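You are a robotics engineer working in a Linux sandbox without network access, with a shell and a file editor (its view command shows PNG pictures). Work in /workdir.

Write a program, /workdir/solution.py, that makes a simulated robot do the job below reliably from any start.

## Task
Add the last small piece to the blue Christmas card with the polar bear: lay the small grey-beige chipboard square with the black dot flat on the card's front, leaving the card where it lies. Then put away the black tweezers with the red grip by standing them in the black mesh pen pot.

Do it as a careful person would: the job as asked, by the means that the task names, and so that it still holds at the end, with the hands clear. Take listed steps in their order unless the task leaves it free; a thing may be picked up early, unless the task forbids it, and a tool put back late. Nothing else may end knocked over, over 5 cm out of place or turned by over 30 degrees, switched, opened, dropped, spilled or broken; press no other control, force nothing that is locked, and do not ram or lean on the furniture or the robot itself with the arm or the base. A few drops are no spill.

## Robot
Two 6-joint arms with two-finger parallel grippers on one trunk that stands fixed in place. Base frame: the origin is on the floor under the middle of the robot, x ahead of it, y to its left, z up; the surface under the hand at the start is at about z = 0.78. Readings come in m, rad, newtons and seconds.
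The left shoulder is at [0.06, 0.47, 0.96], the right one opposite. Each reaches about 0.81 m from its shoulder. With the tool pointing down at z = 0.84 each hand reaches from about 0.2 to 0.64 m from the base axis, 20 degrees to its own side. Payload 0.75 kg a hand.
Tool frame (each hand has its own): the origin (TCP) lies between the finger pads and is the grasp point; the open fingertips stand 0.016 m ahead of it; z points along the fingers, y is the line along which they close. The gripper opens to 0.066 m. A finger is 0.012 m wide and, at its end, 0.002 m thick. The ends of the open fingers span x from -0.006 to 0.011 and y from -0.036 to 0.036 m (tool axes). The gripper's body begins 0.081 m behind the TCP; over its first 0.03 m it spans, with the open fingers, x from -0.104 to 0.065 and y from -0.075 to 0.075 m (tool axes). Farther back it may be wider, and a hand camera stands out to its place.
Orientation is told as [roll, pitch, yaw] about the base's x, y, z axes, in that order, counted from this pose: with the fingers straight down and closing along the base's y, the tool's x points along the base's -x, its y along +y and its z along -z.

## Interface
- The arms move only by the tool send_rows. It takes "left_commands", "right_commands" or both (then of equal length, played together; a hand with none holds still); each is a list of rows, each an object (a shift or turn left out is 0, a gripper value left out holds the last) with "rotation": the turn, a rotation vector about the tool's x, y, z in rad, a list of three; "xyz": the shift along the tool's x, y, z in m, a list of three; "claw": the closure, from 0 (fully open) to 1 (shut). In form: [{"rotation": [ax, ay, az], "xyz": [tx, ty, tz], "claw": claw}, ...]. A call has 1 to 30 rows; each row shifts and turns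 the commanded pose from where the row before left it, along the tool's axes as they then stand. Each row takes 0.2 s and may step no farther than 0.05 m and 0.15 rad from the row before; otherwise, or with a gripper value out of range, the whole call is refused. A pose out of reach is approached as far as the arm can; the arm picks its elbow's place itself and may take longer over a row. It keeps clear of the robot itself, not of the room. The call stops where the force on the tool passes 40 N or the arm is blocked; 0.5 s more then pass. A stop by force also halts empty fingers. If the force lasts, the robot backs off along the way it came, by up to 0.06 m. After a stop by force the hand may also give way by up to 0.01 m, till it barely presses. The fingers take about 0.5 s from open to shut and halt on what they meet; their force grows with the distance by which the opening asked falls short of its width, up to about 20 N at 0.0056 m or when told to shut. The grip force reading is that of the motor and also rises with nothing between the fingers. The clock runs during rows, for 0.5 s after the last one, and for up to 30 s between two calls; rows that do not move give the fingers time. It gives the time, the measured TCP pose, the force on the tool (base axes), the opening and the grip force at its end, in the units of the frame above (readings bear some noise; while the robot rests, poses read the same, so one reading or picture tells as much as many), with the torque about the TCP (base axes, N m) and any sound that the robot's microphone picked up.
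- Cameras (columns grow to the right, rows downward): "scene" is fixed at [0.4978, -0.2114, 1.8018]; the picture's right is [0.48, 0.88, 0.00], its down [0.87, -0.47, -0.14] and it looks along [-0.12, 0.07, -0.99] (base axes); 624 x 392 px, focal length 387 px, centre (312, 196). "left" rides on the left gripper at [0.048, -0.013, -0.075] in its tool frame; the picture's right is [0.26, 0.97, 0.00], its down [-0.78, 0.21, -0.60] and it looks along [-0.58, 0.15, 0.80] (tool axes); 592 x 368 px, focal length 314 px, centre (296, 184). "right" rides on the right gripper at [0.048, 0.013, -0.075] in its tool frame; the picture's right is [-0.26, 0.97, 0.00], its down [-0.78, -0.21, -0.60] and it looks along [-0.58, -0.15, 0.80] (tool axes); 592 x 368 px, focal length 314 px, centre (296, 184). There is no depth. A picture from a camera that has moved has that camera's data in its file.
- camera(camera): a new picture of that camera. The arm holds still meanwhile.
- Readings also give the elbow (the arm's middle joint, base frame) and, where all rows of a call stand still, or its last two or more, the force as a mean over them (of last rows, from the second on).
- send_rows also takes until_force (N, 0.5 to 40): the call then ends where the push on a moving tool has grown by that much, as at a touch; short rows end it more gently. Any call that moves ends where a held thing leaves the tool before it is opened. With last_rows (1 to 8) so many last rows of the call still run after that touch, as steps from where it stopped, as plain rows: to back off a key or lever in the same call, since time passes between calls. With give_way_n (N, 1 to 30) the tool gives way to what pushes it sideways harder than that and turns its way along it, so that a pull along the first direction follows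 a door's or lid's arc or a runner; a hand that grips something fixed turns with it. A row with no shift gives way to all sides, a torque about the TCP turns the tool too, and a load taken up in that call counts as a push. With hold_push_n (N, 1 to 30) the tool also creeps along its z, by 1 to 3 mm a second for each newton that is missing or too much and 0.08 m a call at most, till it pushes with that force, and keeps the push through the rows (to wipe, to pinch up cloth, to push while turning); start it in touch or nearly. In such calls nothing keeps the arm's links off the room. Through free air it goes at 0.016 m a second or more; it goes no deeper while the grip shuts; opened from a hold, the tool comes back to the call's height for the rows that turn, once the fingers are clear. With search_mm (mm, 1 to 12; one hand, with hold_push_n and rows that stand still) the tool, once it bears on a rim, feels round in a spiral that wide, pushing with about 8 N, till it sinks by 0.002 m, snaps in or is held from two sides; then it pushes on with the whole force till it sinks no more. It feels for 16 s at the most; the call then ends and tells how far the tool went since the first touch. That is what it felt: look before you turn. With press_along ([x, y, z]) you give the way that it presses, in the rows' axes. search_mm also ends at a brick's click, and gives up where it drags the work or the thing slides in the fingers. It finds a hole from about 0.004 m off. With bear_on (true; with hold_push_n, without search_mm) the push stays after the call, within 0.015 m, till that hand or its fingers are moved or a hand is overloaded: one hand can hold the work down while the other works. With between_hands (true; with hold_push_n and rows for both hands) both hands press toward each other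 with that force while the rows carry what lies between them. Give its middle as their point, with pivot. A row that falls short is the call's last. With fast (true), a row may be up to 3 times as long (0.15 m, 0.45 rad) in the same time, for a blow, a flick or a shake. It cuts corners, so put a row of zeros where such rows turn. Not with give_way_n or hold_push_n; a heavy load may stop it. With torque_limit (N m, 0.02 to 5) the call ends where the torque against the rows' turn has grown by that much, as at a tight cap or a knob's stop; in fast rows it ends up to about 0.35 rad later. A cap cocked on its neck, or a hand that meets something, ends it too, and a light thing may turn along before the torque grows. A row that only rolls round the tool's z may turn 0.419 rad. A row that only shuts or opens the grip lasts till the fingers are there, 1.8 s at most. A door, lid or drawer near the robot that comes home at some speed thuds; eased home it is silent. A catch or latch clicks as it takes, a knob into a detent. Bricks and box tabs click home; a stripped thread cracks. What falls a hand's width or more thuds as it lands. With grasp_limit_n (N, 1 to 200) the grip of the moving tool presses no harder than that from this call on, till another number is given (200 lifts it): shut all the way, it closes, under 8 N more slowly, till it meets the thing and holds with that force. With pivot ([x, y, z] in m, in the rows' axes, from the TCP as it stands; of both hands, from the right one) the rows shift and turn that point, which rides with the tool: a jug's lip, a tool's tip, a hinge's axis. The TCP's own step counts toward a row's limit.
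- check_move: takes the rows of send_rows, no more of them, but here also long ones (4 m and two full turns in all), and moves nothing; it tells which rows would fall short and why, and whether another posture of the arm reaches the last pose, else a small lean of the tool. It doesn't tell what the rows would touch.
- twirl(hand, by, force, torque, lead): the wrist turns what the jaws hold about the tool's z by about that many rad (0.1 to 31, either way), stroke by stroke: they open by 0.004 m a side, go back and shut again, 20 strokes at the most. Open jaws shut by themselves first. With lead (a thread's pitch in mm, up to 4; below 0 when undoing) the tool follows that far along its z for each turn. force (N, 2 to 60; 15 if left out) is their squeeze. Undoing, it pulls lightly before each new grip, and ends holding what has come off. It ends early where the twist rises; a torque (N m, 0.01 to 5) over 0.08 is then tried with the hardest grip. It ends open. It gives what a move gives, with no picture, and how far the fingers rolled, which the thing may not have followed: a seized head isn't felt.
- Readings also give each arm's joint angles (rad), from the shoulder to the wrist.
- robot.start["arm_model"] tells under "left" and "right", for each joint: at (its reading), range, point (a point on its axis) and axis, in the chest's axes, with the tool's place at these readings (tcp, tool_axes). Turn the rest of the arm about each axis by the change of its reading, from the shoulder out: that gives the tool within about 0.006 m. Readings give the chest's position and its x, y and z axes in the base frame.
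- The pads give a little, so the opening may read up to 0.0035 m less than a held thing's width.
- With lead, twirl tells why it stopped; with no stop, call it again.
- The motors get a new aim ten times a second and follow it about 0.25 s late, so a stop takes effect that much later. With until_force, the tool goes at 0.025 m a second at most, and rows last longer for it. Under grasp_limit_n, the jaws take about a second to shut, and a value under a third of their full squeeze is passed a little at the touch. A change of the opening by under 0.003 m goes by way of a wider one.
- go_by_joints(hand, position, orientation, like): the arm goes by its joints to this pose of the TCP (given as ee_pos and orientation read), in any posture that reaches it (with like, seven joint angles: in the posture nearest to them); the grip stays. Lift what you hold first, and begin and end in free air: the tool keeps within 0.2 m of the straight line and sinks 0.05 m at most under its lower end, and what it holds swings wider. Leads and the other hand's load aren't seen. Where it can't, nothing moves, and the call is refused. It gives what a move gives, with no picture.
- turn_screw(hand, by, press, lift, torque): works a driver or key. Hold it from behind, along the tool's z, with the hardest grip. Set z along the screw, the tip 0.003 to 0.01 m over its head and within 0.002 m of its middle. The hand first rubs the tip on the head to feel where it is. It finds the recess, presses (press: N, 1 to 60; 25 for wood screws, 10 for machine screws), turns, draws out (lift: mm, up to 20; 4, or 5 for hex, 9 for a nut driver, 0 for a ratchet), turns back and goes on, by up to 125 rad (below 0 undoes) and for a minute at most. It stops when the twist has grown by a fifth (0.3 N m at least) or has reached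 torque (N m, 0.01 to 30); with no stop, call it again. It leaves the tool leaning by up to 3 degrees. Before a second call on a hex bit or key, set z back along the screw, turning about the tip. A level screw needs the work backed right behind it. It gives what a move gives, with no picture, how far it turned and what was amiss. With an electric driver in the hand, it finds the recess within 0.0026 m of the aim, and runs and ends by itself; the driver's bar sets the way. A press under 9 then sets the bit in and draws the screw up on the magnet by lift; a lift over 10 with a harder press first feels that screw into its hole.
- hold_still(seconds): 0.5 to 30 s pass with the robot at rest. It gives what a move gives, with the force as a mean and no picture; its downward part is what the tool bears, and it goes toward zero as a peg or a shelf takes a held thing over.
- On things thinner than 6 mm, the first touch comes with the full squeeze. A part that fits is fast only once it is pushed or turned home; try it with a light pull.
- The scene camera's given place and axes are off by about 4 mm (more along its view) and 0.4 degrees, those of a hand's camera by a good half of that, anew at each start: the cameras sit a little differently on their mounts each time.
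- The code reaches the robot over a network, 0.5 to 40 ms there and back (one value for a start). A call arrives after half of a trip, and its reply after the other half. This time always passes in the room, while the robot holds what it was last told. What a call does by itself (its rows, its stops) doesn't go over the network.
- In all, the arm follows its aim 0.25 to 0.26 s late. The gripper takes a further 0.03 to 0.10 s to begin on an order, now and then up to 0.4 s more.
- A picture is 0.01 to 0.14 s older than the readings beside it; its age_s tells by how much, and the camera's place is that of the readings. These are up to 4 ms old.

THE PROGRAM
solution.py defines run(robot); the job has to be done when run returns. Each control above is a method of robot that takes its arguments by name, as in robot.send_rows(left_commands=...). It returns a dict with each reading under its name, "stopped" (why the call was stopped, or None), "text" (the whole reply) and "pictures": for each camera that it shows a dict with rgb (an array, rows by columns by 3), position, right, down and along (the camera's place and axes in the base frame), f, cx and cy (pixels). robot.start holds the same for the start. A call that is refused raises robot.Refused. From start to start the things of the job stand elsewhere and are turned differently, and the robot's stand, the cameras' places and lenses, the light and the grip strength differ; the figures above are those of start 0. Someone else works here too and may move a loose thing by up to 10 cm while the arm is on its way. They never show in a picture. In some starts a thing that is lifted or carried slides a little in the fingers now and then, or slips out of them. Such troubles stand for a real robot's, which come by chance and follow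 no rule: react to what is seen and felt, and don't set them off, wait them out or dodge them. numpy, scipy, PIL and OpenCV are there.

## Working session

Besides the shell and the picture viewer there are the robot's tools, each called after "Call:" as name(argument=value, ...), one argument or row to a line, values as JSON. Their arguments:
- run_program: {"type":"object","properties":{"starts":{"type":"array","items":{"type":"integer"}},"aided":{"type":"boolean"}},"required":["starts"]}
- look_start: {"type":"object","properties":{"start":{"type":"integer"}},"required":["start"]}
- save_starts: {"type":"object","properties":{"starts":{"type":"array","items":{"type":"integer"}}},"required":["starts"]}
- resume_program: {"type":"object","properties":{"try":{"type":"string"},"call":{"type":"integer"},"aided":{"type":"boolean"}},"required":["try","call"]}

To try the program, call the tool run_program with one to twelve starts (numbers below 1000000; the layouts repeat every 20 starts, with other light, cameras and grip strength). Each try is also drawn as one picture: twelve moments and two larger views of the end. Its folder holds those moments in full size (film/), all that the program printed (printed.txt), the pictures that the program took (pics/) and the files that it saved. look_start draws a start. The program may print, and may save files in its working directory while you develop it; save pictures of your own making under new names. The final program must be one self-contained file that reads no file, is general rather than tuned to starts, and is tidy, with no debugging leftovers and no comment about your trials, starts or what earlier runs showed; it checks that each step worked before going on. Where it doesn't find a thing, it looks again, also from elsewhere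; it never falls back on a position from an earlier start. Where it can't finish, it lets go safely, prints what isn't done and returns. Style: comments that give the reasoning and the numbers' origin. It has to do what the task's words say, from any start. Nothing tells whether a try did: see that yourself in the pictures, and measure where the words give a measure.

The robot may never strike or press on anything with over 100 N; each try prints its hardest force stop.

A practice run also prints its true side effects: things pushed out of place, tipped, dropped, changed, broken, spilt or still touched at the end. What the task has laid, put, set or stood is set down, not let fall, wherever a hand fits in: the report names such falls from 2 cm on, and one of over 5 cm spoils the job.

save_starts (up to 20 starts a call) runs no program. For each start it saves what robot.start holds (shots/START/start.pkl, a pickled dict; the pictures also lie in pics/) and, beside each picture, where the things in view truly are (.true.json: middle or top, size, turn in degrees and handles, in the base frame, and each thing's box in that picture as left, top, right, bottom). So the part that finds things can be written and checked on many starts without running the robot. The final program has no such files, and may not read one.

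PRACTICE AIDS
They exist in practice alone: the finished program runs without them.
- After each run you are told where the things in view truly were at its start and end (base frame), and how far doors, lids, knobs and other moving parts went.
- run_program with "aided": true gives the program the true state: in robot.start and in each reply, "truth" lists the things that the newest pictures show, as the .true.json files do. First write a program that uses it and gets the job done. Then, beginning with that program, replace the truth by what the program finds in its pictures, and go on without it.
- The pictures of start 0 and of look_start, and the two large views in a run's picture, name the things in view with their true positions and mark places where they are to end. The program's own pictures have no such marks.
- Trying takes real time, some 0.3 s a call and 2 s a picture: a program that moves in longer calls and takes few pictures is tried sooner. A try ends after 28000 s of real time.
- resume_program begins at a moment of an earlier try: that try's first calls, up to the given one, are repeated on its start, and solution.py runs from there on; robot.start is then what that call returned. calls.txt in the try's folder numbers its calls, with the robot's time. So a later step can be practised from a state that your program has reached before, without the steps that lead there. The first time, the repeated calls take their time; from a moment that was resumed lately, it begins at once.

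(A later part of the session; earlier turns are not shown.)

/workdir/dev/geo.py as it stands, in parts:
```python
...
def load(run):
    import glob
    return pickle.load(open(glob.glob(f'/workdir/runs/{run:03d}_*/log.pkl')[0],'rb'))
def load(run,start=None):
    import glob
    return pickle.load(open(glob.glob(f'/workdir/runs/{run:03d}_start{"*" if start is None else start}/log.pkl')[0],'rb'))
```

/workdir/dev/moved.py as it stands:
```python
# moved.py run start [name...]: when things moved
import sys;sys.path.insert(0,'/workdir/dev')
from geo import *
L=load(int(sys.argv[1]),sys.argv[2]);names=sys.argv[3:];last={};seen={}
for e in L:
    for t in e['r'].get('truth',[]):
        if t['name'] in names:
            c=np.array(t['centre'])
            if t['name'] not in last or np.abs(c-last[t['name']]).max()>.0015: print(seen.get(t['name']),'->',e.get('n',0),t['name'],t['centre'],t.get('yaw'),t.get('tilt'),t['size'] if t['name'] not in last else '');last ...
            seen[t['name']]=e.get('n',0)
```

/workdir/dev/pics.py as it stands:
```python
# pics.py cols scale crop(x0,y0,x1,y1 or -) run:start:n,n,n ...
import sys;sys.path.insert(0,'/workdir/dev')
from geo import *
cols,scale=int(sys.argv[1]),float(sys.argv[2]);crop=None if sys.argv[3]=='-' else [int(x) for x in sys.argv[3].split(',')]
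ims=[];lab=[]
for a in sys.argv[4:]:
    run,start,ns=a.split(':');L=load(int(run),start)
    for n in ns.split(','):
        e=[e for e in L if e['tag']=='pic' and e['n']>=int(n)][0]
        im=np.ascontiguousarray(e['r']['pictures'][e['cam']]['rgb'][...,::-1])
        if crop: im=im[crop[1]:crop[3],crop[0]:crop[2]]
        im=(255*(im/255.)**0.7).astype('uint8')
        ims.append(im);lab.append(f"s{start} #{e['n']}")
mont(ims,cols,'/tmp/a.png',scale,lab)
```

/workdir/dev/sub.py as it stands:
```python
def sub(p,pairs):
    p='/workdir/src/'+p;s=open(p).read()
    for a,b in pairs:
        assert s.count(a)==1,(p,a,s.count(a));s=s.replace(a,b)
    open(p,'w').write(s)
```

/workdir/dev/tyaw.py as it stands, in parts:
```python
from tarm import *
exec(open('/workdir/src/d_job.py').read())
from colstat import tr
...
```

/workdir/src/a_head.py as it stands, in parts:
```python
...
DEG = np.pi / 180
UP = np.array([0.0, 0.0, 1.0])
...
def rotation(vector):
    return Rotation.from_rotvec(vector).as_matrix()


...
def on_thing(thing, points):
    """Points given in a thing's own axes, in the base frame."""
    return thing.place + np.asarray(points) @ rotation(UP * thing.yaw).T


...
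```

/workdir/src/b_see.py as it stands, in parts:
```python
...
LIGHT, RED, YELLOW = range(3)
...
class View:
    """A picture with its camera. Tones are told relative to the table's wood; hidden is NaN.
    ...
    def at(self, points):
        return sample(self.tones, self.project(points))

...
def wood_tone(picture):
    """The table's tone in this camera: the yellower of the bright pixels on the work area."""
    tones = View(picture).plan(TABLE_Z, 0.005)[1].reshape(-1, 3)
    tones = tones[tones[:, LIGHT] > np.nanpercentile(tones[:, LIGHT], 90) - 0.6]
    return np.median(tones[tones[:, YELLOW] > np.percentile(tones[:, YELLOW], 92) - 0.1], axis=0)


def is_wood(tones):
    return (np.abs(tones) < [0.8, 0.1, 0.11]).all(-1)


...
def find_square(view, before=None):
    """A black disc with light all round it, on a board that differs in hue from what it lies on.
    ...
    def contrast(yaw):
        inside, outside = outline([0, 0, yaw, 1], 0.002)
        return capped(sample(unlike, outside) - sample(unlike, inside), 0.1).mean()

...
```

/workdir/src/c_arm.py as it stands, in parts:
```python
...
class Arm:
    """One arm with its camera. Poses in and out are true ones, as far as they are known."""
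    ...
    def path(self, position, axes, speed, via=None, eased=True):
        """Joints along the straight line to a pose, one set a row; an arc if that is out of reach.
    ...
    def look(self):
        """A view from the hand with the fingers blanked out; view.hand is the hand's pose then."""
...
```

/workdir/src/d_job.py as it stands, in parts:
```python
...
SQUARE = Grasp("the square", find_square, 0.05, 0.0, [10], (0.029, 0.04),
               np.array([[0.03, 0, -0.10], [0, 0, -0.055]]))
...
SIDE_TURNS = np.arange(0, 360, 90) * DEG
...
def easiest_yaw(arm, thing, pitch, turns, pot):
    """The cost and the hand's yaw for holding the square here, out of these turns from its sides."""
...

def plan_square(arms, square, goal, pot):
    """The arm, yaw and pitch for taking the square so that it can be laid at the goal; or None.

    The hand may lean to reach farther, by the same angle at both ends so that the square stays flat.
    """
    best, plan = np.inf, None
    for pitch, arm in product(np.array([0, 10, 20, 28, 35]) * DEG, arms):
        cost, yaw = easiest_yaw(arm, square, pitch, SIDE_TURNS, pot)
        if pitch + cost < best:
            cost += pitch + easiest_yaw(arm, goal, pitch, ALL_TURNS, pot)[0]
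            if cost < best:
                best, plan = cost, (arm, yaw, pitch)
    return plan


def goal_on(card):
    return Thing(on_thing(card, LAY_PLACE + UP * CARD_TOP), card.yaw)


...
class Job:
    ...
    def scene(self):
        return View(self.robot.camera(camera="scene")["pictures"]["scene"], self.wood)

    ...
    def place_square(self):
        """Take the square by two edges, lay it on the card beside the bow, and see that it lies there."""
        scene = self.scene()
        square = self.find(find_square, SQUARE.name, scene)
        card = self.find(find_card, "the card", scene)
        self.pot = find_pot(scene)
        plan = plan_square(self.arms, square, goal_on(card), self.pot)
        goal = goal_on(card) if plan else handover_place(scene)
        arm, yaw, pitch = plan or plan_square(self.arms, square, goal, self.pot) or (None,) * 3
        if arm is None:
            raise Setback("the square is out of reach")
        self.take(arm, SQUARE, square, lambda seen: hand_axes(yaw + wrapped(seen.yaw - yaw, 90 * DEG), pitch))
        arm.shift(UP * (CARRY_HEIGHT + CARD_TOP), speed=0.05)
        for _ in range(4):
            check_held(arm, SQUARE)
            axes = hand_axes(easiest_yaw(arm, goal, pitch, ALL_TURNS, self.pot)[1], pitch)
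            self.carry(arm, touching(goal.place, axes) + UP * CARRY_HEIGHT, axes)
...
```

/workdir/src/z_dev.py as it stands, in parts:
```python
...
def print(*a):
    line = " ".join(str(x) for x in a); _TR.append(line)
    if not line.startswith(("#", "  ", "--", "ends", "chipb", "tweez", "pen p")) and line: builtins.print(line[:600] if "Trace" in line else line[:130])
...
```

Call:
run_program(
  starts=[136,148,149,150,151,152,153,154,155,156,157,158],
  aided=true,
)

```text
start 136: the program ran to its end; ended at 120 s after 65 calls; force stops 0; side effects: none; picture: runs/038_start136/film.png
truly, at the start (base frame, m): chipboard square middle [0.395, 0.216, 0.781], turned 119.0 degrees; tweezers middle [0.688, -0.139, 0.791], turned -99.0 degrees; pen pot middle [0.413, -0.351, 0.829], turned 176.0 degrees; card front middle [0.403, 0.032, 0.782], turned to -0.0 degrees (shut 0.0, open 172.0); ribbon bow middle [0.428, 0.013, 0.786], turned to -0.0 degrees (shut -4.0, open 60.0); ribbon bow middle [0.457, 0.005, 0.783], turned to -4.5 degrees (shut -9.0, open 60.0); wax pick middle [0.587, 0.063, 0.79], turned 99.0 degrees; pointed paper snowflake middle [0.608, -0.28, 0.786], turned -82.0 degrees
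truly, at the end (base frame, m): chipboard square middle [0.386, 0.026, 0.785], turned 140.0 degrees; christmas card middle [0.404, 0.034, 0.78], turned 144.0 degrees; tweezers middle [0.402, -0.347, 0.831], turned -109.0 degrees; pen pot middle [0.412, -0.347, 0.829], turned 178.0 degrees; tweezer grip middle [0.406, -0.351, 0.838], turned to -0.0 degrees (shut 0.0, open 4.0); card offcut middle [0.525, 0.668, 0.784], turned -91.0 degrees; scrap tray middle [0.525, 0.68, 0.792], turned -90.0 degrees
truly, parts that move: card front turns from 0 (shut) to 172 (open) degrees: -0 at the start, -0 to -0 on the way, -0 at the end; ribbon bow turns from -4 (shut) to 60 (open) degrees: -0 at the start, -3.8 to -0 on the way, -3.8 at the end; ribbon bow turns from -9 (shut) to 60 (open) degrees: -4.5 at the start, -4.5 to -4.3 on the way, -4.5 at the end; tweezer grip turns from 0 (shut) to 4 (open) degrees: -0 at the start, -0 to -0 on the way, -0 at the end; sequin box lid turns from 0 (shut) to 150 (open) degrees: -0 at the start, -0 to -0 on the way, -0 at the end; ribbon bow turns from -9 (shut) to 60 (open) degrees: -4.5 at the start, -4.5 to -4.5 on the way, -4.5 at the end

start 148: the program ran to its end; ended at 325 s after 193 calls; force stops 0; side effects: none; picture: runs/038_start148/film.png
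truly, at the start (base frame, m): chipboard square middle [0.402, 0.107, 0.781], turned 41.0 degrees; tweezers middle [0.688, -0.189, 0.791], turned -99.0 degrees; pen pot middle [0.449, -0.304, 0.829], turned -33.0 degrees; card front middle [0.401, -0.133, 0.782], turned to -0.0 degrees (shut 0.0, open 172.0); ribbon bow middle [0.422, -0.11, 0.786], turned to -0.0 degrees (shut -4.0, open 60.0); ribbon bow middle [0.432, -0.081, 0.783], turned to -4.5 degrees (shut -9.0, open 60.0); pointed paper snowflake middle [0.608, -0.33, 0.786], turned -82.0 degrees; wax pick middle [0.587, 0.013, 0.79], turned 99.0 degrees; pick cap middle [0.641, -0.229, 0.791], turned 69.0 degrees; feathery paper snowflake middle [0.637, -0.182, 0.786], turned -72.0 degrees; pointed paper snowflake middle [0.661, -0.228, 0.786], turned -70.0 degrees; tweezer grip middle [0.686, -0.196, 0.796], turned to -0.0 degrees (shut 0.0, open 4.0)
truly, at the end (base frame, m): chipboard square middle [0.408, -0.027, 0.782], turned 25.0 degrees; tweezers middle [0.688, -0.189, 0.791], turned -99.0 degrees; pen pot middle [0.449, -0.304, 0.829], turned -33.0 degrees; card offcut middle [0.525, 0.618, 0.784], turned -91.0 degrees; scrap tray middle [0.525, 0.63, 0.792], turned -90.0 degrees; card offcut middle [0.525, 0.642, 0.784], turned -87.0 degrees; card offcut middle [0.525, 0.666, 0.784], turned -83.0 degrees
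truly, parts that move: card front turns from 0 (shut) to 172 (open) degrees: -0 at the start, -0 to -0 on the way, -0 at the end; ribbon bow turns from -4 (shut) to 60 (open) degrees: -0 at the start, -0 to -0 on the way, -0 at the end; ribbon bow turns from -9 (shut) to 60 (open) degrees: -4.5 at the start, -4.5 to -4.5 on the way, -4.5 at the end; tweezer grip turns from 0 (shut) to 4 (open) degrees: -0 at the start, -0 to -0 on the way, -0 at the end; sequin box lid turns from 0 (shut) to 150 (open) degrees: -0 at the start, -0 to -0 on the way, -0 at the end; ribbon bow turns from -9 (shut) to 60 (open) degrees: -3.9 at the start, -4.4 to -3.9 on the way, -4.4 at the end; ribbon bow turns from -4 (shut) to 60 (open) degrees: 0.2 at the start, 0.2 to 0.2 on the way, 0.2 at the end; ribbon bow turns from -4 (shut) to 60 (open) degrees: 0.3 at the start, 0.3 to 0.3 on the way, 0.3 at the end
Setback: stopped in row 12 (right hand): the held thing left the tool; the commanded pose is now the measured one
Setback: the hand does not see the square at the same place as before
Setback: stopped in row 13 (right hand): the held thing left the tool; the commanded pose is now the measured one
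Setback: the fingers are 0 mm apart and do not hold the square
Setback: the fingers are 0 mm apart and do not hold the square
Setback: the fingers are 0 mm apart and do not hold the square
Setback: the fingers are 0 mm apart and do not hold the square
Setback: the fingers are 0 mm apart and do not hold the square
Not done: the square is not on the card, and the tweezers are not put away.

start 149: the program ran to its end; ended at 118 s after 66 calls; force stops 0; side effects: none; picture: runs/038_start149/film.png
truly, at the start (base frame, m): chipboard square middle [0.369, 0.217, 0.781], turned 180.0 degrees; tweezers middle [0.688, -0.189, 0.791], turned -99.0 degrees; pen pot middle [0.339, -0.24, 0.829], turned 168.0 degrees; card front middle [0.385, -0.002, 0.782], turned to -0.0 degrees (shut 0.0, open 172.0); ribbon bow middle [0.376, -0.032, 0.786], turned to -0.0 degrees (shut -4.0, open 60.0); ribbon bow middle [0.38, -0.062, 0.783], turned to -4.5 degrees (shut -9.0, open 60.0); wax pick middle [0.587, 0.013, 0.79], turned 99.0 degrees; feathery paper snowflake middle [0.637, -0.182, 0.786], turned -72.0 degrees; pick cap middle [0.641, -0.229, 0.791], turned 69.0 degrees; pointed paper snowflake middle [0.608, -0.33, 0.786], turned -82.0 degrees
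truly, at the end (base frame, m): chipboard square middle [0.376, 0.012, 0.785], turned 163.0 degrees; tweezers middle [0.335, -0.233, 0.831], turned -179.0 degrees; pen pot middle [0.338, -0.24, 0.829], turned 168.0 degrees; tweezer grip middle [0.334, -0.236, 0.839], turned to -0.0 degrees (shut 0.0, open 4.0); card offcut middle [0.525, 0.594, 0.784], turned -95.0 degrees; card offcut middle [0.525, 0.618, 0.784], turned -91.0 degrees; scrap tray middle [0.525, 0.63, 0.792], turned -90.0 degrees; card offcut middle [0.525, 0.642, 0.784], turned -87.0 degrees; card offcut middle [0.525, 0.666, 0.784], turned -83.0 degrees
truly, parts that move: card front turns from 0 (shut) to 172 (open) degrees: -0 at the start, -0 to -0 on the way, -0 at the end; ribbon bow turns from -4 (shut) to 60 (open) degrees: -0 at the start, -4 to -0 on the way, -3.8 at the end; ribbon bow turns from -9 (shut) to 60 (open) degrees: -4.5 at the start, -4.5 to -4.3 on the way, -4.5 at the end; tweezer grip turns from 0 (shut) to 4 (open) degrees: -0 at the start, -0 to -0 on the way, -0 at the end; sequin box lid turns from 0 (shut) to 150 (open) degrees: -0 at the start, -0 to -0 on the way, -0 at the end

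start 150: the program ran to its end; ended at 166 s after 99 calls; force stops 0; side effects: none; picture: runs/038_start150/film.png
truly, at the start (base frame, m): chipboard square middle [0.378, 0.258, 0.781], turned 107.0 degrees; tweezers middle [0.688, -0.139, 0.791], turned -99.0 degrees; pen pot middle [0.428, -0.351, 0.829], turned -8.0 degrees; ribbon bow middle [0.331, 0.124, 0.783], turned to -4.5 degrees (shut -9.0, open 60.0); ribbon bow middle [0.357, 0.107, 0.786], turned to -0.0 degrees (shut -4.0, open 60.0); card front middle [0.373, 0.081, 0.782], turned to -0.0 degrees (shut 0.0, open 172.0); wax pick middle [0.587, 0.063, 0.79], turned 99.0 degrees
truly, at the end (base frame, m): chipboard square middle [0.396, 0.077, 0.785], turned 129.0 degrees; tweezers middle [0.418, -0.358, 0.831], turned -84.0 degrees; pen pot middle [0.427, -0.354, 0.829], turned -9.0 degrees; tweezer grip middle [0.422, -0.359, 0.838], turned to -0.0 degrees (shut 0.0, open 4.0); card offcut middle [0.525, 0.644, 0.784], turned -95.0 degrees; card offcut middle [0.525, 0.668, 0.784], turned -91.0 degrees; scrap tray middle [0.525, 0.68, 0.792], turned -90.0 degrees
truly, parts that move: ribbon bow turns from -9 (shut) to 60 (open) degrees: -4.5 at the start, -4.5 to -4.5 on the way, -4.5 at the end; ribbon bow turns from -4 (shut) to 60 (open) degrees: -0 at the start, -0 to -0 on the way, -0 at the end; card front turns from 0 (shut) to 172 (open) degrees: -0 at the start, -0 to -0 on the way, -0 at the end; tweezer grip turns from 0 (shut) to 4 (open) degrees: -0 at the start, -0 to -0 on the way, -0 at the end; ribbon bow turns from -4 (shut) to 60 (open) degrees: 0 at the start, 0 to 0 on the way, 0 at the end; ribbon bow turns from -9 (shut) to 60 (open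) degrees: -2.9 at the start, -3.2 to -2.9 on the way, -3.2 at the end; ribbon bow turns from -4 (shut) to 60 (open) degrees: 0.1 at the start, 0.1 to 0.1 on the way, 0.1 at the end; ribbon bow turns from -4 (shut) to 60 (open) degrees: 0.4 at the start, 0.4 to 0.4 on the way, 0.4 at the end
Setback: stopped in row 12 (left hand): the held thing left the tool; the commanded pose is now the measured one

start 151: the program ran to its end; ended at 121 s after 69 calls; force stops 0; side effects: none; picture: runs/038_start151/film.png
truly, at the start (base frame, m): chipboard square middle [0.371, 0.196, 0.781], turned 51.0 degrees; tweezers middle [0.688, -0.189, 0.791], turned -99.0 degrees; pen pot middle [0.385, -0.243, 0.829], turned -127.0 degrees; ribbon bow middle [0.399, -0.023, 0.783], turned to -4.5 degrees (shut -9.0, open 60.0); card front middle [0.377, 0.033, 0.782], turned to -0.0 degrees (shut 0.0, open 172.0); ribbon bow middle [0.382, 0.003, 0.786], turned to -0.0 degrees (shut -4.0, open 60.0); wax pick middle [0.587, 0.013, 0.79], turned 99.0 degrees; feathery paper snowflake middle [0.637, -0.182, 0.786], turned -72.0 degrees; pick cap middle [0.641, -0.229, 0.791], turned 69.0 degrees; pointed paper snowflake middle [0.608, -0.33, 0.786], turned -82.0 degrees; pointed paper snowflake middle [0.661, -0.228, 0.786], turned -70.0 degrees
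truly, at the end (base frame, m): chipboard square middle [0.363, 0.043, 0.785], turned 15.0 degrees; tweezers middle [0.379, -0.247, 0.83], turned -77.0 degrees; pen pot middle [0.385, -0.243, 0.829], turned -128.0 degrees; tweezer grip middle [0.385, -0.248, 0.837], turned to -0.0 degrees (shut 0.0, open 4.0); card offcut middle [0.525, 0.594, 0.784], turned -95.0 degrees; card offcut middle [0.525, 0.618, 0.784], turned -91.0 degrees; scrap tray middle [0.525, 0.63, 0.792], turned -90.0 degrees; card offcut middle [0.525, 0.642, 0.784], turned -87.0 degrees; card offcut middle [0.525, 0.666, 0.784], turned -83.0 degrees
truly, parts that move: ribbon bow turns from -9 (shut) to 60 (open) degrees: -4.5 at the start, -4.5 to -4.3 on the way, -4.5 at the end; card front turns from 0 (shut) to 172 (open) degrees: -0 at the start, -0 to -0 on the way, -0 at the end; ribbon bow turns from -4 (shut) to 60 (open) degrees: -0 at the start, -0 to 1.1 on the way, 1.1 at the end; tweezer grip turns from 0 (shut) to 4 (open) degrees: -0 at the start, -0 to -0 on the way, -0 at the end; ribbon bow turns from -4 (shut) to 60 (open) degrees: 3.3 at the start, 1 to 3.3 on the way, 1 at the end; sequin box lid turns from 0 (shut) to 150 (open) degrees: -0 at the start, -0 to -0 on the way, -0 at the end; ribbon bow turns from -9 (shut) to 60 (open) degrees: -4.5 at the start, -4.5 to -4.5 on the way, -4.5 at the end

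start 152: the program ran to its end; ended at 257 s after 146 calls; force stops 1, the hardest at 40 N; side effects: none; picture: runs/038_start152/film.png
truly, at the start (base frame, m): chipboard square middle [0.388, 0.224, 0.781], turned 176.0 degrees; tweezers middle [0.688, -0.189, 0.791], turned -99.0 degrees; pen pot middle [0.406, -0.375, 0.829], turned -6.0 degrees; card front middle [0.387, -0.004, 0.782], turned to -0.0 degrees (shut 0.0, open 172.0); ribbon bow middle [0.375, -0.032, 0.786], turned to -0.0 degrees (shut -4.0, open 60.0); ribbon bow middle [0.375, -0.063, 0.783], turned to -4.5 degrees (shut -9.0, open 60.0); wax pick middle [0.587, 0.013, 0.79], turned 99.0 degrees
truly, at the end (base frame, m): chipboard square middle [0.378, 0.013, 0.785], turned 159.0 degrees; tweezers middle [0.385, -0.383, 0.839], turned -157.0 degrees; pen pot middle [0.406, -0.375, 0.829], turned -6.0 degrees; tweezer grip middle [0.388, -0.383, 0.848], turned to -0.0 degrees (shut 0.0, open 4.0); card offcut middle [0.525, 0.594, 0.784], turned -95.0 degrees; card offcut middle [0.525, 0.618, 0.784], turned -91.0 degrees; scrap tray middle [0.525, 0.63, 0.792], turned -90.0 degrees; card offcut middle [0.525, 0.642, 0.784], turned -87.0 degrees; card offcut middle [0.525, 0.666, 0.784], turned -83.0 degrees
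truly, parts that move: card front turns from 0 (shut) to 172 (open) degrees: -0 at the start, -0 to -0 on the way, -0 at the end; ribbon bow turns from -4 (shut) to 60 (open) degrees: -0 at the start, -3.5 to -0 on the way, -3.4 at the end; ribbon bow turns from -9 (shut) to 60 (open) degrees: -4.5 at the start, -4.5 to -4.4 on the way, -4.5 at the end; tweezer grip turns from 0 (shut) to 4 (open) degrees: -0 at the start, -0 to 0.3 on the way, -0 at the end; sequin box lid turns from 0 (shut) to 150 (open) degrees: -0 at the start, -0 to -0 on the way, -0 at the end; ribbon bow turns from -9 (shut) to 60 (open) degrees: -4.5 at the start, -4.5 to -4.5 on the way, -4.5 at the end
Setback: stopped in row 5 (left hand): the held thing left the tool; the commanded pose is now the measured one
Setback: stopped in row 7 (left hand): the held thing left the tool; the commanded pose is now the measured one
Setback: stopped in row 15 (right hand): the held thing left the tool; the commanded pose is now the measured one

start 153: the program ran to its end; ended at 121 s after 69 calls; force stops 0; side effects: none; picture: runs/038_start153/film.png
truly, at the start (base frame, m): chipboard square middle [0.378, 0.184, 0.781], turned -26.0 degrees; tweezers middle [0.688, -0.189, 0.791], turned -99.0 degrees; pen pot middle [0.393, -0.297, 0.829], turned 166.0 degrees; ribbon bow middle [0.321, 0.051, 0.783], turned to -4.5 degrees (shut -9.0, open 60.0); ribbon bow middle [0.351, 0.056, 0.786], turned to -0.0 degrees (shut -4.0, open 60.0); card front middle [0.381, 0.048, 0.782], turned to -0.0 degrees (shut 0.0, open 172.0); wax pick middle [0.587, 0.013, 0.79], turned 99.0 degrees; feathery paper snowflake middle [0.637, -0.182, 0.786], turned -72.0 degrees; pick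 cap middle [0.641, -0.23, 0.791], turned 69.0 degrees; pointed paper snowflake middle [0.608, -0.33, 0.786], turned -82.0 degrees
truly, at the end (base frame, m): chipboard square middle [0.396, 0.056, 0.785], turned -19.0 degrees; tweezers middle [0.373, -0.304, 0.839], turned -164.0 degrees; pen pot middle [0.393, -0.298, 0.829], turned 165.0 degrees; tweezer grip middle [0.376, -0.305, 0.848], turned to -0.0 degrees (shut 0.0, open 4.0); card offcut middle [0.525, 0.594, 0.784], turned -95.0 degrees; card offcut middle [0.525, 0.618, 0.784], turned -91.0 degrees; scrap tray middle [0.525, 0.63, 0.792], turned -90.0 degrees; card offcut middle [0.525, 0.642, 0.784], turned -87.0 degrees; card offcut middle [0.525, 0.666, 0.784], turned -83.0 degrees
truly, parts that move: ribbon bow turns from -9 (shut) to 60 (open) degrees: -4.5 at the start, -4.5 to -4.5 on the way, -4.5 at the end; ribbon bow turns from -4 (shut) to 60 (open) degrees: -0 at the start, -3.3 to -0 on the way, -3.2 at the end; card front turns from 0 (shut) to 172 (open) degrees: -0 at the start, -0 to -0 on the way, -0 at the end; tweezer grip turns from 0 (shut) to 4 (open) degrees: -0 at the start, -0 to 0.3 on the way, -0 at the end; sequin box lid turns from 0 (shut) to 150 (open) degrees: -0 at the start, -0 to -0 on the way, -0 at the end; ribbon bow turns from -9 (shut) to 60 (open) degrees: -4 at the start, -4.5 to -4 on the way, -4.5 at the end; ribbon bow turns from -4 (shut) to 60 (open) degrees: -3.2 at the start, -3.2 to -3.2 on the way, -3.2 at the end

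start 154: the program ran to its end; ended at 316 s after 202 calls; force stops 0; side effects: none; picture: runs/038_start154/film.png
truly, at the start (base frame, m): chipboard square middle [0.381, 0.2, 0.781], turned 156.0 degrees; tweezers middle [0.688, -0.189, 0.791], turned -99.0 degrees; pen pot middle [0.363, -0.388, 0.829], turned -135.0 degrees; ribbon bow middle [0.356, 0.071, 0.783], turned to -4.5 degrees (shut -9.0, open 60.0); ribbon bow middle [0.369, 0.043, 0.786], turned to -0.0 degrees (shut -4.0, open 60.0); card front middle [0.371, 0.012, 0.782], turned to -0.0 degrees (shut 0.0, open 172.0); wax pick middle [0.587, 0.013, 0.79], turned 99.0 degrees; pointed paper snowflake middle [0.608, -0.33, 0.786], turned -82.0 degrees; pick cap middle [0.641, -0.23, 0.791], turned 69.0 degrees
truly, at the end (base frame, m): chipboard square middle [0.391, 0.091, 0.781], turned 142.0 degrees; christmas card middle [0.393, 0.003, 0.78], turned -86.0 degrees; tweezers middle [0.688, -0.189, 0.791], turned -99.0 degrees; pen pot middle [0.363, -0.388, 0.829], turned -135.0 degrees; card offcut middle [0.525, 0.594, 0.784], turned -95.0 degrees; card offcut middle [0.525, 0.618, 0.784], turned -91.0 degrees; scrap tray middle [0.525, 0.63, 0.792], turned -90.0 degrees; card offcut middle [0.525, 0.642, 0.784], turned -87.0 degrees; card offcut middle [0.525, 0.666, 0.784], turned -83.0 degrees
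truly, parts that move: ribbon bow turns from -9 (shut) to 60 (open) degrees: -4.5 at the start, -4.5 to -4.5 on the way, -4.5 at the end; ribbon bow turns from -4 (shut) to 60 (open) degrees: -0 at the start, -0 to -0 on the way, -0 at the end; card front turns from 0 (shut) to 172 (open) degrees: -0 at the start, -0 to -0 on the way, -0 at the end; ribbon bow turns from -4 (shut) to 60 (open) degrees: -0 at the start, -0 to -0 on the way, -0 at the end; tweezer grip turns from 0 (shut) to 4 (open) degrees: -0 at the start, -0 to -0 on the way, -0 at the end; ribbon bow turns from -9 (shut) to 60 (open) degrees: -4.2 at the start, -4.2 to -4.2 on the way, -4.2 at the end; ribbon bow turns from -4 (shut) to 60 (open) degrees: 0.1 at the start, 0.1 to 0.1 on the way, 0.1 at the end; ribbon bow turns from -9 (shut) to 60 (open) degrees: -4.2 at the start, -4.5 to -4.2 on the way, -4.5 at the end
Setback: stopped in row 15 (left hand): the held thing left the tool; the commanded pose is now the measured one
Setback: the fingers are 0 mm apart and do not hold the square
Setback: the fingers are 0 mm apart and do not hold the square
Setback: the fingers are 0 mm apart and do not hold the square
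Setback: the fingers are 0 mm apart and do not hold the square
Setback: the fingers are 0 mm apart and do not hold the square
Setback: the fingers are 0 mm apart and do not hold the square
Setback: the fingers are 0 mm apart and do not hold the square
Not done: the square is not on the card, and the tweezers are not put away.

start 155: the program ran to its end; ended at 163 s after 98 calls; force stops 0; side effects: none; picture: runs/038_start155/film.png
truly, at the start (base frame, m): chipboard square middle [0.376, 0.131, 0.781], turned -87.0 degrees; tweezers middle [0.688, -0.189, 0.791], turned -99.0 degrees; pen pot middle [0.325, -0.316, 0.829], turned -51.0 degrees; ribbon bow middle [0.356, -0.03, 0.786], turned to -0.0 degrees (shut -4.0, open 60.0); card front middle [0.384, -0.017, 0.782], turned to -0.0 degrees (shut 0.0, open 172.0); ribbon bow middle [0.336, -0.053, 0.783], turned to -4.5 degrees (shut -9.0, open 60.0); pointed paper snowflake middle [0.608, -0.33, 0.786], turned -82.0 degrees; pick cap middle [0.641, -0.23, 0.791], turned 69.0 degrees; pointed paper snowflake middle [0.661, -0.228, 0.786], turned -70.0 degrees; gift tag middle [0.639, -0.505, 0.78], turned -94.0 degrees; wax pick middle [0.587, 0.013, 0.79], turned 99.0 degrees; tweezer grip middle [0.686, -0.196, 0.796], turned to -0.0 degrees (shut 0.0, open 4.0); gift tag middle [0.687, -0.505, 0.78], turned -89.0 degrees; glue bottle middle [0.73, -0.219, 0.811], turned 0.0 degrees
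truly, at the end (base frame, m): chipboard square middle [0.385, 0.006, 0.785], turned -64.0 degrees; tweezers middle [0.301, -0.32, 0.84], turned -168.0 degrees; pen pot middle [0.324, -0.316, 0.829], turned -50.0 degrees; tweezer grip middle [0.304, -0.32, 0.848], turned to -0.0 degrees (shut 0.0, open 4.0)
truly, parts that move: ribbon bow turns from -4 (shut) to 60 (open) degrees: -0 at the start, -0 to 0.1 on the way, 0.1 at the end; card front turns from 0 (shut) to 172 (open) degrees: -0 at the start, -0 to -0 on the way, -0 at the end; ribbon bow turns from -9 (shut) to 60 (open) degrees: -4.5 at the start, -4.5 to -3.8 on the way, -4.5 at the end; tweezer grip turns from 0 (shut) to 4 (open) degrees: -0 at the start, -0 to -0 on the way, -0 at the end; sequin box lid turns from 0 (shut) to 150 (open) degrees: -0 at the start, -0 to -0 on the way, -0 at the end; ribbon bow turns from -4 (shut) to 60 (open) degrees: 0.1 at the start, 0.1 to 0.1 on the way, 0.1 at the end
Setback: stopped in row 6 (left hand): the held thing left the tool; the commanded pose is now the measured one

start 156: the program ran to its end; ended at 265 s after 151 calls; force stops 0; side effects: pick/cap was pushed out of place; picture: runs/038_start156/film.png
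truly, at the start (base frame, m): chipboard square middle [0.395, 0.216, 0.781], turned 119.0 degrees; tweezers middle [0.688, -0.139, 0.791], turned -99.0 degrees; pen pot middle [0.413, -0.351, 0.829], turned 176.0 degrees; card front middle [0.403, 0.032, 0.782], turned to -0.0 degrees (shut 0.0, open 172.0); ribbon bow middle [0.428, 0.013, 0.786], turned to -0.0 degrees (shut -4.0, open 60.0); ribbon bow middle [0.457, 0.005, 0.783], turned to -4.5 degrees (shut -9.0, open 60.0); pointed paper snowflake middle [0.608, -0.28, 0.786], turned -82.0 degrees; pick cap middle [0.641, -0.179, 0.791], turned 69.0 degrees; feathery paper snowflake middle [0.637, -0.132, 0.786], turned -72.0 degrees; wax pick middle [0.587, 0.063, 0.79], turned 99.0 degrees; pointed paper snowflake middle [0.661, -0.178, 0.786], turned -70.0 degrees; tweezer grip middle [0.686, -0.146, 0.796], turned to -0.0 degrees (shut 0.0, open 4.0)
truly, at the end (base frame, m): chipboard square middle [0.386, 0.027, 0.785], turned 141.0 degrees; christmas card middle [0.405, 0.033, 0.78], turned 144.0 degrees; tweezers middle [0.397, -0.358, 0.841], turned 152.0 degrees; pen pot middle [0.413, -0.351, 0.829], turned 176.0 degrees; tweezer grip middle [0.395, -0.352, 0.847], turned to -0.0 degrees (shut 0.0, open 4.0); pick cap middle [0.389, -0.35, 0.803], turned -173.0 degrees
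truly, parts that move: card front turns from 0 (shut) to 172 (open) degrees: -0 at the start, -0 to -0 on the way, -0 at the end; ribbon bow turns from -4 (shut) to 60 (open) degrees: -0 at the start, -0 to -0 on the way, -0 at the end; ribbon bow turns from -9 (shut) to 60 (open) degrees: -4.5 at the start, -4.5 to -3.9 on the way, -3.9 at the end; tweezer grip turns from 0 (shut) to 4 (open) degrees: -0 at the start, -0 to 3.6 on the way, -0 at the end; sequin box lid turns from 0 (shut) to 150 (open) degrees: -0 at the start, -0 to -0 on the way, -0 at the end; ribbon bow turns from -4 (shut) to 60 (open) degrees: -3.1 at the start, -3.3 to -0.2 on the way, -3.3 at the end; ribbon bow turns from -9 (shut) to 60 (open) degrees: -4.1 at the start, -4.4 to -4.1 on the way, -4.4 at the end; ribbon bow turns from -9 (shut) to 60 (open) degrees: -4.4 at the start, -4.4 to -4.4 on the way, -4.4 at the end
Setback: stopped in row 13 (right hand): the held thing left the tool; the commanded pose is now the measured one
Setback: the fingers are 20 mm apart and do not hold the tweezers

start 157: the program ran to its end; ended at 130 s after 71 calls; force stops 0; side effects: none; picture: runs/038_start157/film.png
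truly, at the start (base frame, m): chipboard square middle [0.384, 0.159, 0.781], turned 25.0 degrees; tweezers middle [0.688, -0.189, 0.791], turned -99.0 degrees; pen pot middle [0.371, -0.299, 0.829], turned -89.0 degrees; card front middle [0.381, -0.073, 0.782], turned to -0.0 degrees (shut 0.0, open 172.0); ribbon bow middle [0.41, -0.061, 0.786], turned to -0.0 degrees (shut -4.0, open 60.0); ribbon bow middle [0.431, -0.039, 0.783], turned to -4.5 degrees (shut -9.0, open 60.0); pointed paper snowflake middle [0.608, -0.33, 0.786], turned -82.0 degrees; pick cap middle [0.641, -0.23, 0.791], turned 69.0 degrees; feathery paper snowflake middle [0.637, -0.182, 0.786], turned -72.0 degrees; wax pick middle [0.587, 0.013, 0.79], turned 99.0 degrees; pointed paper snowflake middle [0.661, -0.228, 0.786], turned -70.0 degrees; tweezer grip middle [0.686, -0.196, 0.796], turned to -0.0 degrees (shut 0.0, open 4.0); glue bottle middle [0.73, -0.219, 0.811], turned 0.0 degrees
truly, at the end (base frame, m): chipboard square middle [0.371, -0.086, 0.785], turned -68.0 degrees; tweezers middle [0.357, -0.294, 0.832], turned -129.0 degrees; pen pot middle [0.37, -0.3, 0.829], turned -90.0 degrees; tweezer grip middle [0.359, -0.299, 0.839], turned to -0.0 degrees (shut 0.0, open 4.0); card offcut middle [0.525, 0.594, 0.784], turned -95.0 degrees; card offcut middle [0.525, 0.618, 0.784], turned -91.0 degrees; scrap tray middle [0.525, 0.63, 0.792], turned -90.0 degrees; card offcut middle [0.525, 0.642, 0.784], turned -87.0 degrees; card offcut middle [0.525, 0.666, 0.784], turned -83.0 degrees
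truly, parts that move: card front turns from 0 (shut) to 172 (open) degrees: -0 at the start, -0 to -0 on the way, -0 at the end; ribbon bow turns from -4 (shut) to 60 (open) degrees: -0 at the start, -0 to 0.1 on the way, 0.1 at the end; ribbon bow turns from -9 (shut) to 60 (open) degrees: -4.5 at the start, -4.5 to -4.4 on the way, -4.4 at the end; tweezer grip turns from 0 (shut) to 4 (open) degrees: -0 at the start, -0 to -0 on the way, -0 at the end; sequin box lid turns from 0 (shut) to 150 (open) degrees: -0 at the start, -0 to -0 on the way, -0 at the end; ribbon bow turns from -9 (shut) to 60 (open) degrees: -4.4 at the start, -4.5 to -4.4 on the way, -4.5 at the end

start 158: the program ran to its end; ended at 131 s after 72 calls; force stops 0; side effects: none; picture: runs/038_start158/film.png
truly, at the start (base frame, m): chipboard square middle [0.408, 0.212, 0.781], turned -2.0 degrees; tweezers middle [0.688, -0.189, 0.791], turned -99.0 degrees; pen pot middle [0.365, -0.4, 0.829], turned -131.0 degrees; ribbon bow middle [0.34, 0.003, 0.783], turned to -4.5 degrees (shut -9.0, open 60.0); ribbon bow middle [0.37, 0.005, 0.786], turned to -0.0 degrees (shut -4.0, open 60.0); card front middle [0.399, -0.006, 0.782], turned to -0.0 degrees (shut 0.0, open 172.0); wax pick middle [0.587, 0.013, 0.79], turned 99.0 degrees
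truly, at the end (base frame, m): chipboard square middle [0.418, 0.0, 0.785], turned -19.0 degrees; tweezers middle [0.343, -0.409, 0.84], turned -143.0 degrees; pen pot middle [0.365, -0.4, 0.829], turned -131.0 degrees; tweezer grip middle [0.345, -0.408, 0.849], turned to -0.0 degrees (shut 0.0, open 4.0)
truly, parts that move: ribbon bow turns from -9 (shut) to 60 (open) degrees: -4.5 at the start, -4.5 to -4.4 on the way, -4.5 at the end; ribbon bow turns from -4 (shut) to 60 (open) degrees: -0 at the start, -0 to 0.1 on the way, 0.1 at the end; card front turns from 0 (shut) to 172 (open) degrees: -0 at the start, -0 to -0 on the way, -0 at the end; tweezer grip turns from 0 (shut) to 4 (open) degrees: -0 at the start, -0 to 0.2 on the way, -0 at the end; ribbon bow turns from -4 (shut) to 60 (open) degrees: 0.1 at the start, 0.1 to 0.1 on the way, 0.1 at the end
```

```bash
cd /workdir; for s in 154 148; do echo == $s; awk '/Setback/{f++} f>=1&&f<=(S==148?4:2)' S=$s runs/038_start$s/trace.txt | grep "chipb\|card fro\|Setback\| grip \|touch_down" | sed 's/deg \[[^]]*\] F \[[^]]*\]//; s/  */ /g' | cut -c1-170; done; a=$(awk '/Setback/{f++} f==1' runs/038_start154/trace.txt | grep " look" | tail -2 | sed 's/#\([0-9]*\).*/\1/' | paste -sd,); b=$(awk '/Setback/{f++} f==3' runs/038_start148/trace.txt | grep " look" | tail -2 | sed 's/#\([0-9]*\).*/\1/' | paste -sd,); c=$(awk '/Setback/{f++} f==1' runs/038_start148/trace.txt | grep " look" | tail -2 | sed 's/#\([0-9]*\).*/\1/' | paste -sd,); python3 dev/pics.py 3 0.8 - 038:154:$a 038:148:$c,$b
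```

```text
== 154
Setback: stopped in row 15 (left hand): the held thing left the tool; the commanded pose is now the measured one
#22(2) t38.9 l grip w0.0/9.0 
#44(2) t75.2 l touch_down to [0.377 0.0828 0.7977] err [ 1.4 -2.3 4.7] w50.2/0.2 chipboar[0.376, 0.085, 0.783] y120.0 t8 card fro[0.372, 0.011, 0.782] yNone tNone
#45(1) t76.1 l set_opening w47.2/0.1 chipboar[0.376, 0.086, 0.783] y120.0 t8
#49(2) t80.5 l touch_down to [0.3826 0.0741 0.7977] err [ 3.3 -4.6 6.3] w47.2/0.3 chipboar[0.377, 0.084, 0.783] y124.0 t8 card fro[0.374, 0.008, 0.782] yNone tNone
#50(1) t81.4 l set_opening w44.2/0.4 chipboar[0.378, 0.084, 0.783] y125.0 t8 card fro[0.376, 0.009, 0.782] yNone tNone
#57(2) t88.2 l touch_down to [0.3873 0.0686 0.7977] err [ 2.4 -3.9 6.4] w44.2/0.1 chipboar[0.379, 0.082, 0.783] y128.0 t8 card fro[0.378, 0.006, 0.782] yNone tNone
#59(1) t91.6 l set_opening w0.0/5.5 chipboar[0.393, 0.092, 0.783] y144.0 t7 card fro[0.395, 0.014, 0.782] yNone tNone
#60(2) t92.5 l grip w0.0/5.2 
Setback: the fingers are 0 mm apart and do not hold the square
#61(1) t93.4 l grip w0.0/5.2 
#62(1) t94.6 l set_opening w20.1/0.0 chipboar[0.391, 0.091, 0.781] y142.0 t0 card fro[0.389, 0.011, 0.782] yNone tNone
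#80(2) t124.8 l touch_down to [0.3933 0.0891 0.7977] err [-0.1 -2.2 3.4] w49.8/0.1 card fro[0.39, 0.009, 0.782] yNone tNone
#83(2) t129.1 l grip w0.0/12.7 
== 148
Setback: stopped in row 12 (right hand): the held thing left the tool; the commanded pose is now the measured one
#23(2) t43.1 r grip w0.0/7.8 
Setback: the hand does not see the square at the same place as before
#52(3) t99.4 r touch_down to [0.4073 0.0013 0.7989] err [ 0.6 1.4 -2.7] w49.6/0.1 
#54(1) t101.3 r set_opening w35.2/9.7 chipboar[0.404, 0.01, 0.781] y11.0 t0
#55(2) t102.2 r grip w35.2/10.1 
#56(1) t103.8 r move to [0.408 0.0026 0.8219] err [-0.3 -1.1 -1.6] w35.2/10.4 chipboar[0.404, 0.008, 0.802] y11.0 t0
#57(1) t106.8 r move to [ 0.4122 -0.1447 0.8219] err [-1.4 75.4 3.6] w19.5/0.0 ! chipboar[0.405, -0.057, 0.783] y30.0 t7
Setback: stopped in row 13 (right hand): the held thing left the tool; the commanded pose is now the measured one
#59(2) t108.7 r grip w0.0/0.0 
#78(2) t142.5 r touch_down to [ 0.4119 -0.0602 0.796 ] err [1. 2. 4.7] w50.2/0.1 chipboar[0.407, -0.056, 0.783] y30.0 t6 card fro[0.403, -0.131, 0.782] yNone tNone
#79(1) t143.4 r set_opening w47.4/0.6 chipboar[0.407, -0.055, 0.783] y30.0 t6
#80(1) t144.7 r move to [ 0.4196 -0.0555 0.809 ] err [-0.5 -0.8 -0.5] w47.0/0.0 chipboar[0.407, -0.055, 0.783] y30.0 t7
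#85(2) t149.1 r touch_down to [ 0.421 -0.0532 0.796 ] err [2.2 1.8 4.4] w47.4/0.6 chipboar[0.408, -0.054, 0.783] y30.0 t6 card fro[0.403, -0.13, 0.782] yNone tNone
#86(1) t150.0 r set_opening w44.5/1.1 card fro[0.403, -0.129, 0.782] yNone tNone
#87(1) t152.3 r move to [ 0.4253 -0.0506 0.809 ] err [-0.6 0.8 -1.6] w44.2/0.1 chipboar[0.408, -0.054, 0.783] y29.0 t7
#90(2) t155.4 r touch_down to [ 0.426 -0.0493 0.796 ] err [1.3 2. 4.8] w44.2/0.1 chipboar[0.409, -0.053, 0.783] y29.0 t7 card fro[0.403, -0.128, 0.782] yNone tNone
#92(1) t158.5 r set_opening w0.0/11.6 chipboar[0.407, -0.05, 0.783] y33.0 t6
#93(2) t159.4 r grip w0.0/11.1 
Setback: the fingers are 0 mm apart and do not hold the square
#94(1) t160.3 r grip w0.0/10.8 
#113(2) t194.8 r touch_down to [ 0.4126 -0.054 0.7977] err [1.7 0.7 3.3] w49.9/0.2 chipboar[0.409, -0.048, 0.783] y33.0 t6 card fro[0.404, -0.126, 0.782] yNone tNone
#115(1) t198.1 r set_opening w0.0/0.1 chipboar[0.407, -0.042, 0.782] y31.0 t2 card fro[0.404, -0.124, 0.782] yNone tNone
#116(2) t199.1 r grip w0.0/0.0 
```

View /tmp/a.png

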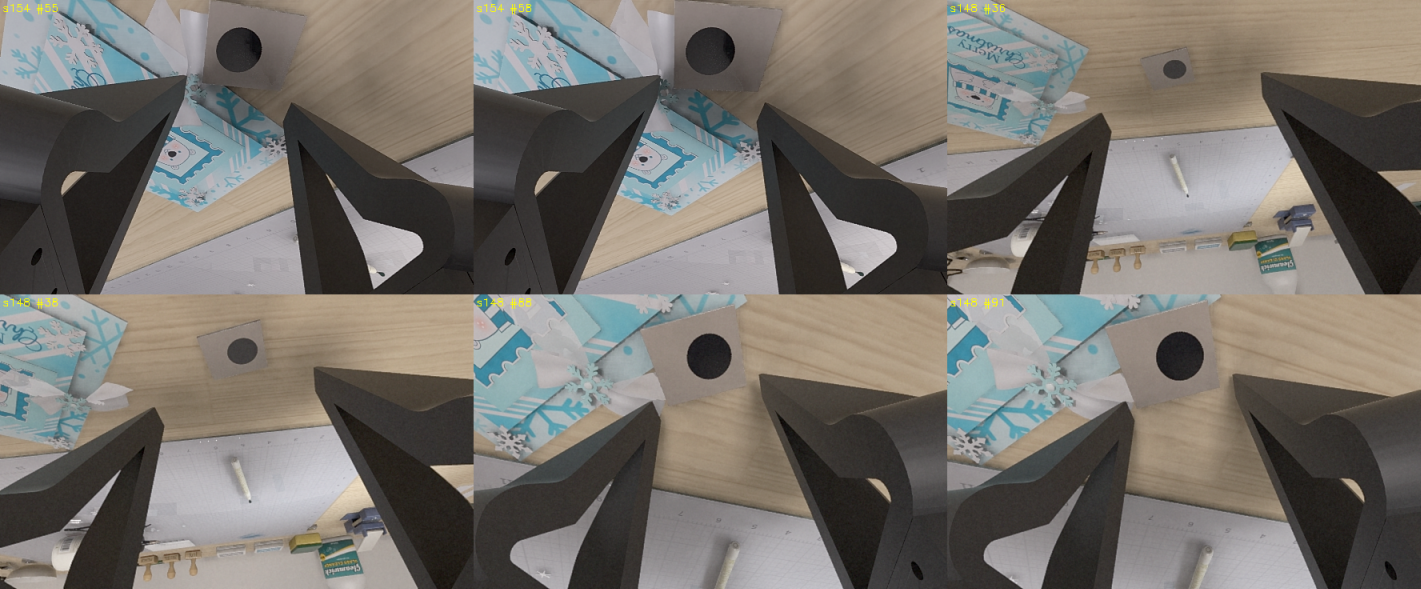

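```bash
cd /workdir; python3 - <<'E'
import sys; sys.path.insert(0,'/workdir/dev')
from sub import sub
sub('d_job.py',[("""def plan_square(arms, square, goal, pot):
""","""def even_turns(scene, square):
    \"\"\"The turns from the square's sides at which both fingertips come down on the same surface.

    If only one of them stood on the card, the other would pass over the 2 mm thick board.
    \"\"\"
    # A fingertip is 12 mm wide, and comes down within 3 mm of its aim.
    tip = np.mgrid[-0.008:0.008:7j, -0.003:0.004:4j, 0:1].reshape(3, -1).T + [0, SQUARE.opening / 2, 0]
    bare = is_wood(scene.at(on_thing(square, tip @ rotation(-SIDE_TURNS[:, None] * UP)))).mean(1)
    uneven = np.abs(bare - np.roll(bare, 2))
    return SIDE_TURNS[uneven < uneven.min() + 0.15]


def plan_square(arms, square, turns, goal, pot):
"""),
("easiest_yaw(arm, square, pitch, SIDE_TURNS, pot)","easiest_yaw(arm, square, pitch, turns, pot)"),
("""        plan = plan_square(self.arms, square, goal_on(card), self.pot)
""","""        turns = even_turns(scene, square)
        plan = plan_square(self.arms, square, turns, goal_on(card), self.pot)
"""),
("plan or plan_square(self.arms, square, goal, self.pot)","plan or plan_square(self.arms, square, turns, goal, self.pot)"),
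])
E
cat > dev/rv.py <<'E'
# helper: exec the sources; hv(run,start,n) = the view that the program had at call n
import sys,glob,pickle,re
exec(''.join(open(f'/workdir/src/{f}').read() for f in('a_head.py','b_see.py','c_arm.py','d_job.py')))
np.set_printoptions(suppress=True,linewidth=200,precision=3)
class _R:
    def camera(s,camera): return s.r
_L={}
def hv(run,start,n):
    k=f'/workdir/runs/{run:03d}_start{start}/log.pkl'
    if k not in _L: _L.clear();_L[k]=(pickle.load(open(k,'rb')),{})
    L,arms=_L[k];e=[e for e in L if e['tag']=='pic' and e['n']>=n][0]
    if e['cam']=='scene': return View(e['r']['pictures']['scene'],wood_tone(L[0]['r']['pictures']['scene']))
    if e['cam'] not in arms: r=_R();r.start=L[0]['r'];arms[e['cam']]=Arm(r,e['cam'])
    a=arms[e['cam']];a.reply=e['last'];a.twist,a.rise,a.mount,a.mount_quality=e['twist'],e['rise'],e['mount'],1;a.robot.r=e['r'];return a.look()
def scenes(run,start):
    hv(run,start,0);return [e['n'] for e in list(_L.values())[0][0] if e.get('cam')=='scene']
E
cat > /tmp/c.py <<'E'
s=open('/workdir/dev/rv.py').read().replace("'d_job.py')))","'d_job.py')).replace('    if contrast(yaw) < 0.28','    DBG.append((round(contrast(yaw),2),board))\\n    if contrast(yaw) < 0.28').replace('    uneven = np','    print(bare.round(2),end=\" \")\\n    uneven = np').replace('    if not (abs(board[RED]','    DBG.append(board)\\n    if not (abs(board[RED]'))")
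DBG=[];exec(s)
for st in (154,148):
    for n in scenes(38,st)[:6]:
        v=hv(38,st,n);q=find_square(v);print(st,n,round(q.yaw/DEG),end=' ');print(np.round((even_turns(v,q)+q.yaw)/DEG%360))
DBG.clear();print(find_square(hv(38,148,36)),find_square(hv(38,148,38)),DBG)
E
python3 /tmp/c.py; awk '/Setback/{f++} f>=1' runs/038_start156/trace.txt | grep "tweezers\[\|Setback\| grip \|touch_down" | sed 's/deg \[[^]]*\] F \[[^]]*\]//; s/  */ /g' | cut -c1-150 | head -24;  grep -B1 -m1 Setback runs/038_start156/trace.txt | head -1 | cut -c1-220; python3 dev/moved.py 38 156 "pick cap" | head -9
```

```text
154 3 152 [1. 1. 1. 1.] [152. 242. 332.  62.]
154 31 99 [0.32 0.   1.   1.  ] [ 99. 279.]
154 69 142 [0.   0.89 1.   1.  ] [232.  52.]
154 92 326 [1. 1. 0. 1.] [ 56. 236.]
154 114 139 [0. 1. 1. 1.] [229.  49.]
154 136 137 [0.11 1.   1.   1.  ] [227.  47.]
148 3 41 [1. 1. 1. 1.] [ 41. 131. 221. 311.]
148 32 10 [1. 1. 1. 1.] [ 10. 100. 190. 280.]
148 41 10 [1. 1. 1. 1.] [ 10. 100. 190. 280.]
148 68 28 [1. 0. 0. 1.] [ 28. 118. 208. 298.]
148 103 31 [1. 0. 0. 1.] [ 31. 121. 211. 301.]
148 125 33 [1.   0.   0.11 1.  ] [ 33. 123. 213. 303.]
Thing(place=array([ 0.403, -0.003,  0.78 ]), yaw=np.float64(0.15871520566325012)) Thing(place=array([0.82 , 0.203, 0.78 ]), yaw=np.float64(1.8935295416492615)) [array([-0.365, -0.032, -0.137], dtype=float32), (np.float32(1.0), array([-0.365, -0.032, -0.137], dtype=float32)), array([-0.894, -0.067, -0.234], dtype=float32), (np.float32(0.36), array([-0.894, -0.067, -0.234], dtype=float32))]
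Setback: stopped in row 13 (right hand): the held thing left the tool; the commanded pose is now the measured one
#73(1) t122.3 r grip w0.0/12.2 
#98(2) t171.3 r touch_down to [ 0.6483 -0.1822 0.8073] err [ 0.3 0.9 -0.7] w27.0/0.1 tweezers[0.66, -0.168, 0.794] y-97.0 t91
#102(1) t178.6 r set_opening w21.2/3.3 tweezers[0.659, -0.167, 0.794] y-99.0 t94
#103(1) t179.6 r set_opening w21.2/3.4 tweezers[0.659, -0.167, 0.794] y-99.0 t95
#103(2) t179.6 r grip w21.2/3.4 
#104(1) t180.5 r set_opening w20.0/6.0 tweezers[0.658, -0.167, 0.794] y-98.0 t95
#105(1) t181.4 r set_opening w20.0/5.5 tweezers[0.658, -0.167, 0.794] y-98.0 t96
#105(2) t181.4 r grip w20.0/5.5 
Setback: the fingers are 20 mm apart and do not hold the tweezers
#106(1) t182.3 r grip w19.8/8.8 
#107(1) t183.7 r move to [ 0.6489 -0.1803 0.8262] err [0.2 0.6 2.2] w19.6/8.7 tweezers[0.659, -0.167, 0.814] y-99.0 t97
#108(1) t186.2 r move to [ 0.6489 -0.1803 0.8152] err [0.1 0.6 0.2] w19.6/8.8 tweezers[0.658, -0.167, 0.801] y-99.0 t98
#110(2) t188.9 r touch_down to [ 0.6489 -0.1803 0.8082] err [ 0. 1.1 -0.1] w19.6/8.4 tweezers[0.658, -0.166, 0.794] y-99.0 t97
#111(1) t190.2 r move to [ 0.6489 -0.1792 0.8091] err [-0.4 0.1 -0.6] w19.6/9.0 tweezers[0.658, -0.166, 0.795] y-99.0 t97
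#112(1) t191.3 r set_opening w28.8/0.1 tweezers[0.663, -0.166, 0.794] y-114.0 t91
#129(2) t225.2 r touch_down to [ 0.6503 -0.1718 0.8064] err [2.6 1.4 1.6] w26.8/0.0 tweezers[0.663, -0.164, 0.794] y-109.0 t90
#133(1) t232.5 r set_opening w20.8/3.0 tweezers[0.664, -0.164, 0.794] y-120.0 t94
#134(2) t233.4 r grip w20.8/2.7 
#135(1) t234.4 r set_opening w19.6/6.1 tweezers[0.664, -0.164, 0.794] y-119.0 t95
#136(2) t235.3 r grip w19.6/5.8 
#137(1) t236.6 r move to [ 0.654 -0.1683 0.8256] err [-1.8 1.3 -2.5] w19.6/5.8 tweezers[0.662, -0.162, 0.809] y-119.0 t95
#138(1) t241.0 r move to [ 0.5959 -0.2881 0.8592] err [-0.7 -1.4 0.5] w19.6/5.8 tweezers[0.601, -0.295, 0.845] y-122.0 t98
#139(1) t244.6 r move to [ 0.4472 -0.3408 0.9801] err [0.6 1. 0.1] w19.6/6.3 tweezers[0.441, -0.348, 0.968] y-166.0 t91
#72(1) t121.3 r move to [ 0.6481 -0.2756  0.8632] err [  7.8  61.7 -20.3] deg [17.2 -2.4  3.4] F [-2.1, -0.7, 1.5] w0.0/12.6 ! tweezers[0.661, -0.168, 0.794] y-95.0 t91
None -> 0 pick cap [0.641, -0.179, 0.791] 69.0 90 [0.01, 0.01, 0.038]
96 -> 97 pick cap [0.643, -0.18, 0.791] -9.0 90 
101 -> 102 pick cap [0.645, -0.179, 0.792] -4.0 90 
106 -> 107 pick cap [0.646, -0.179, 0.812] -5.0 91 
107 -> 108 pick cap [0.645, -0.179, 0.799] -7.0 91 
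108 -> 109 pick cap [0.644, -0.179, 0.792] -7.0 91 
111 -> 112 pick cap [0.642, -0.176, 0.791] 84.0 90 
127 -> 128 pick cap [0.646, -0.173, 0.791] 71.0 90 
132 -> 133 pick cap [0.647, -0.171, 0.791] -30.0 90 
```

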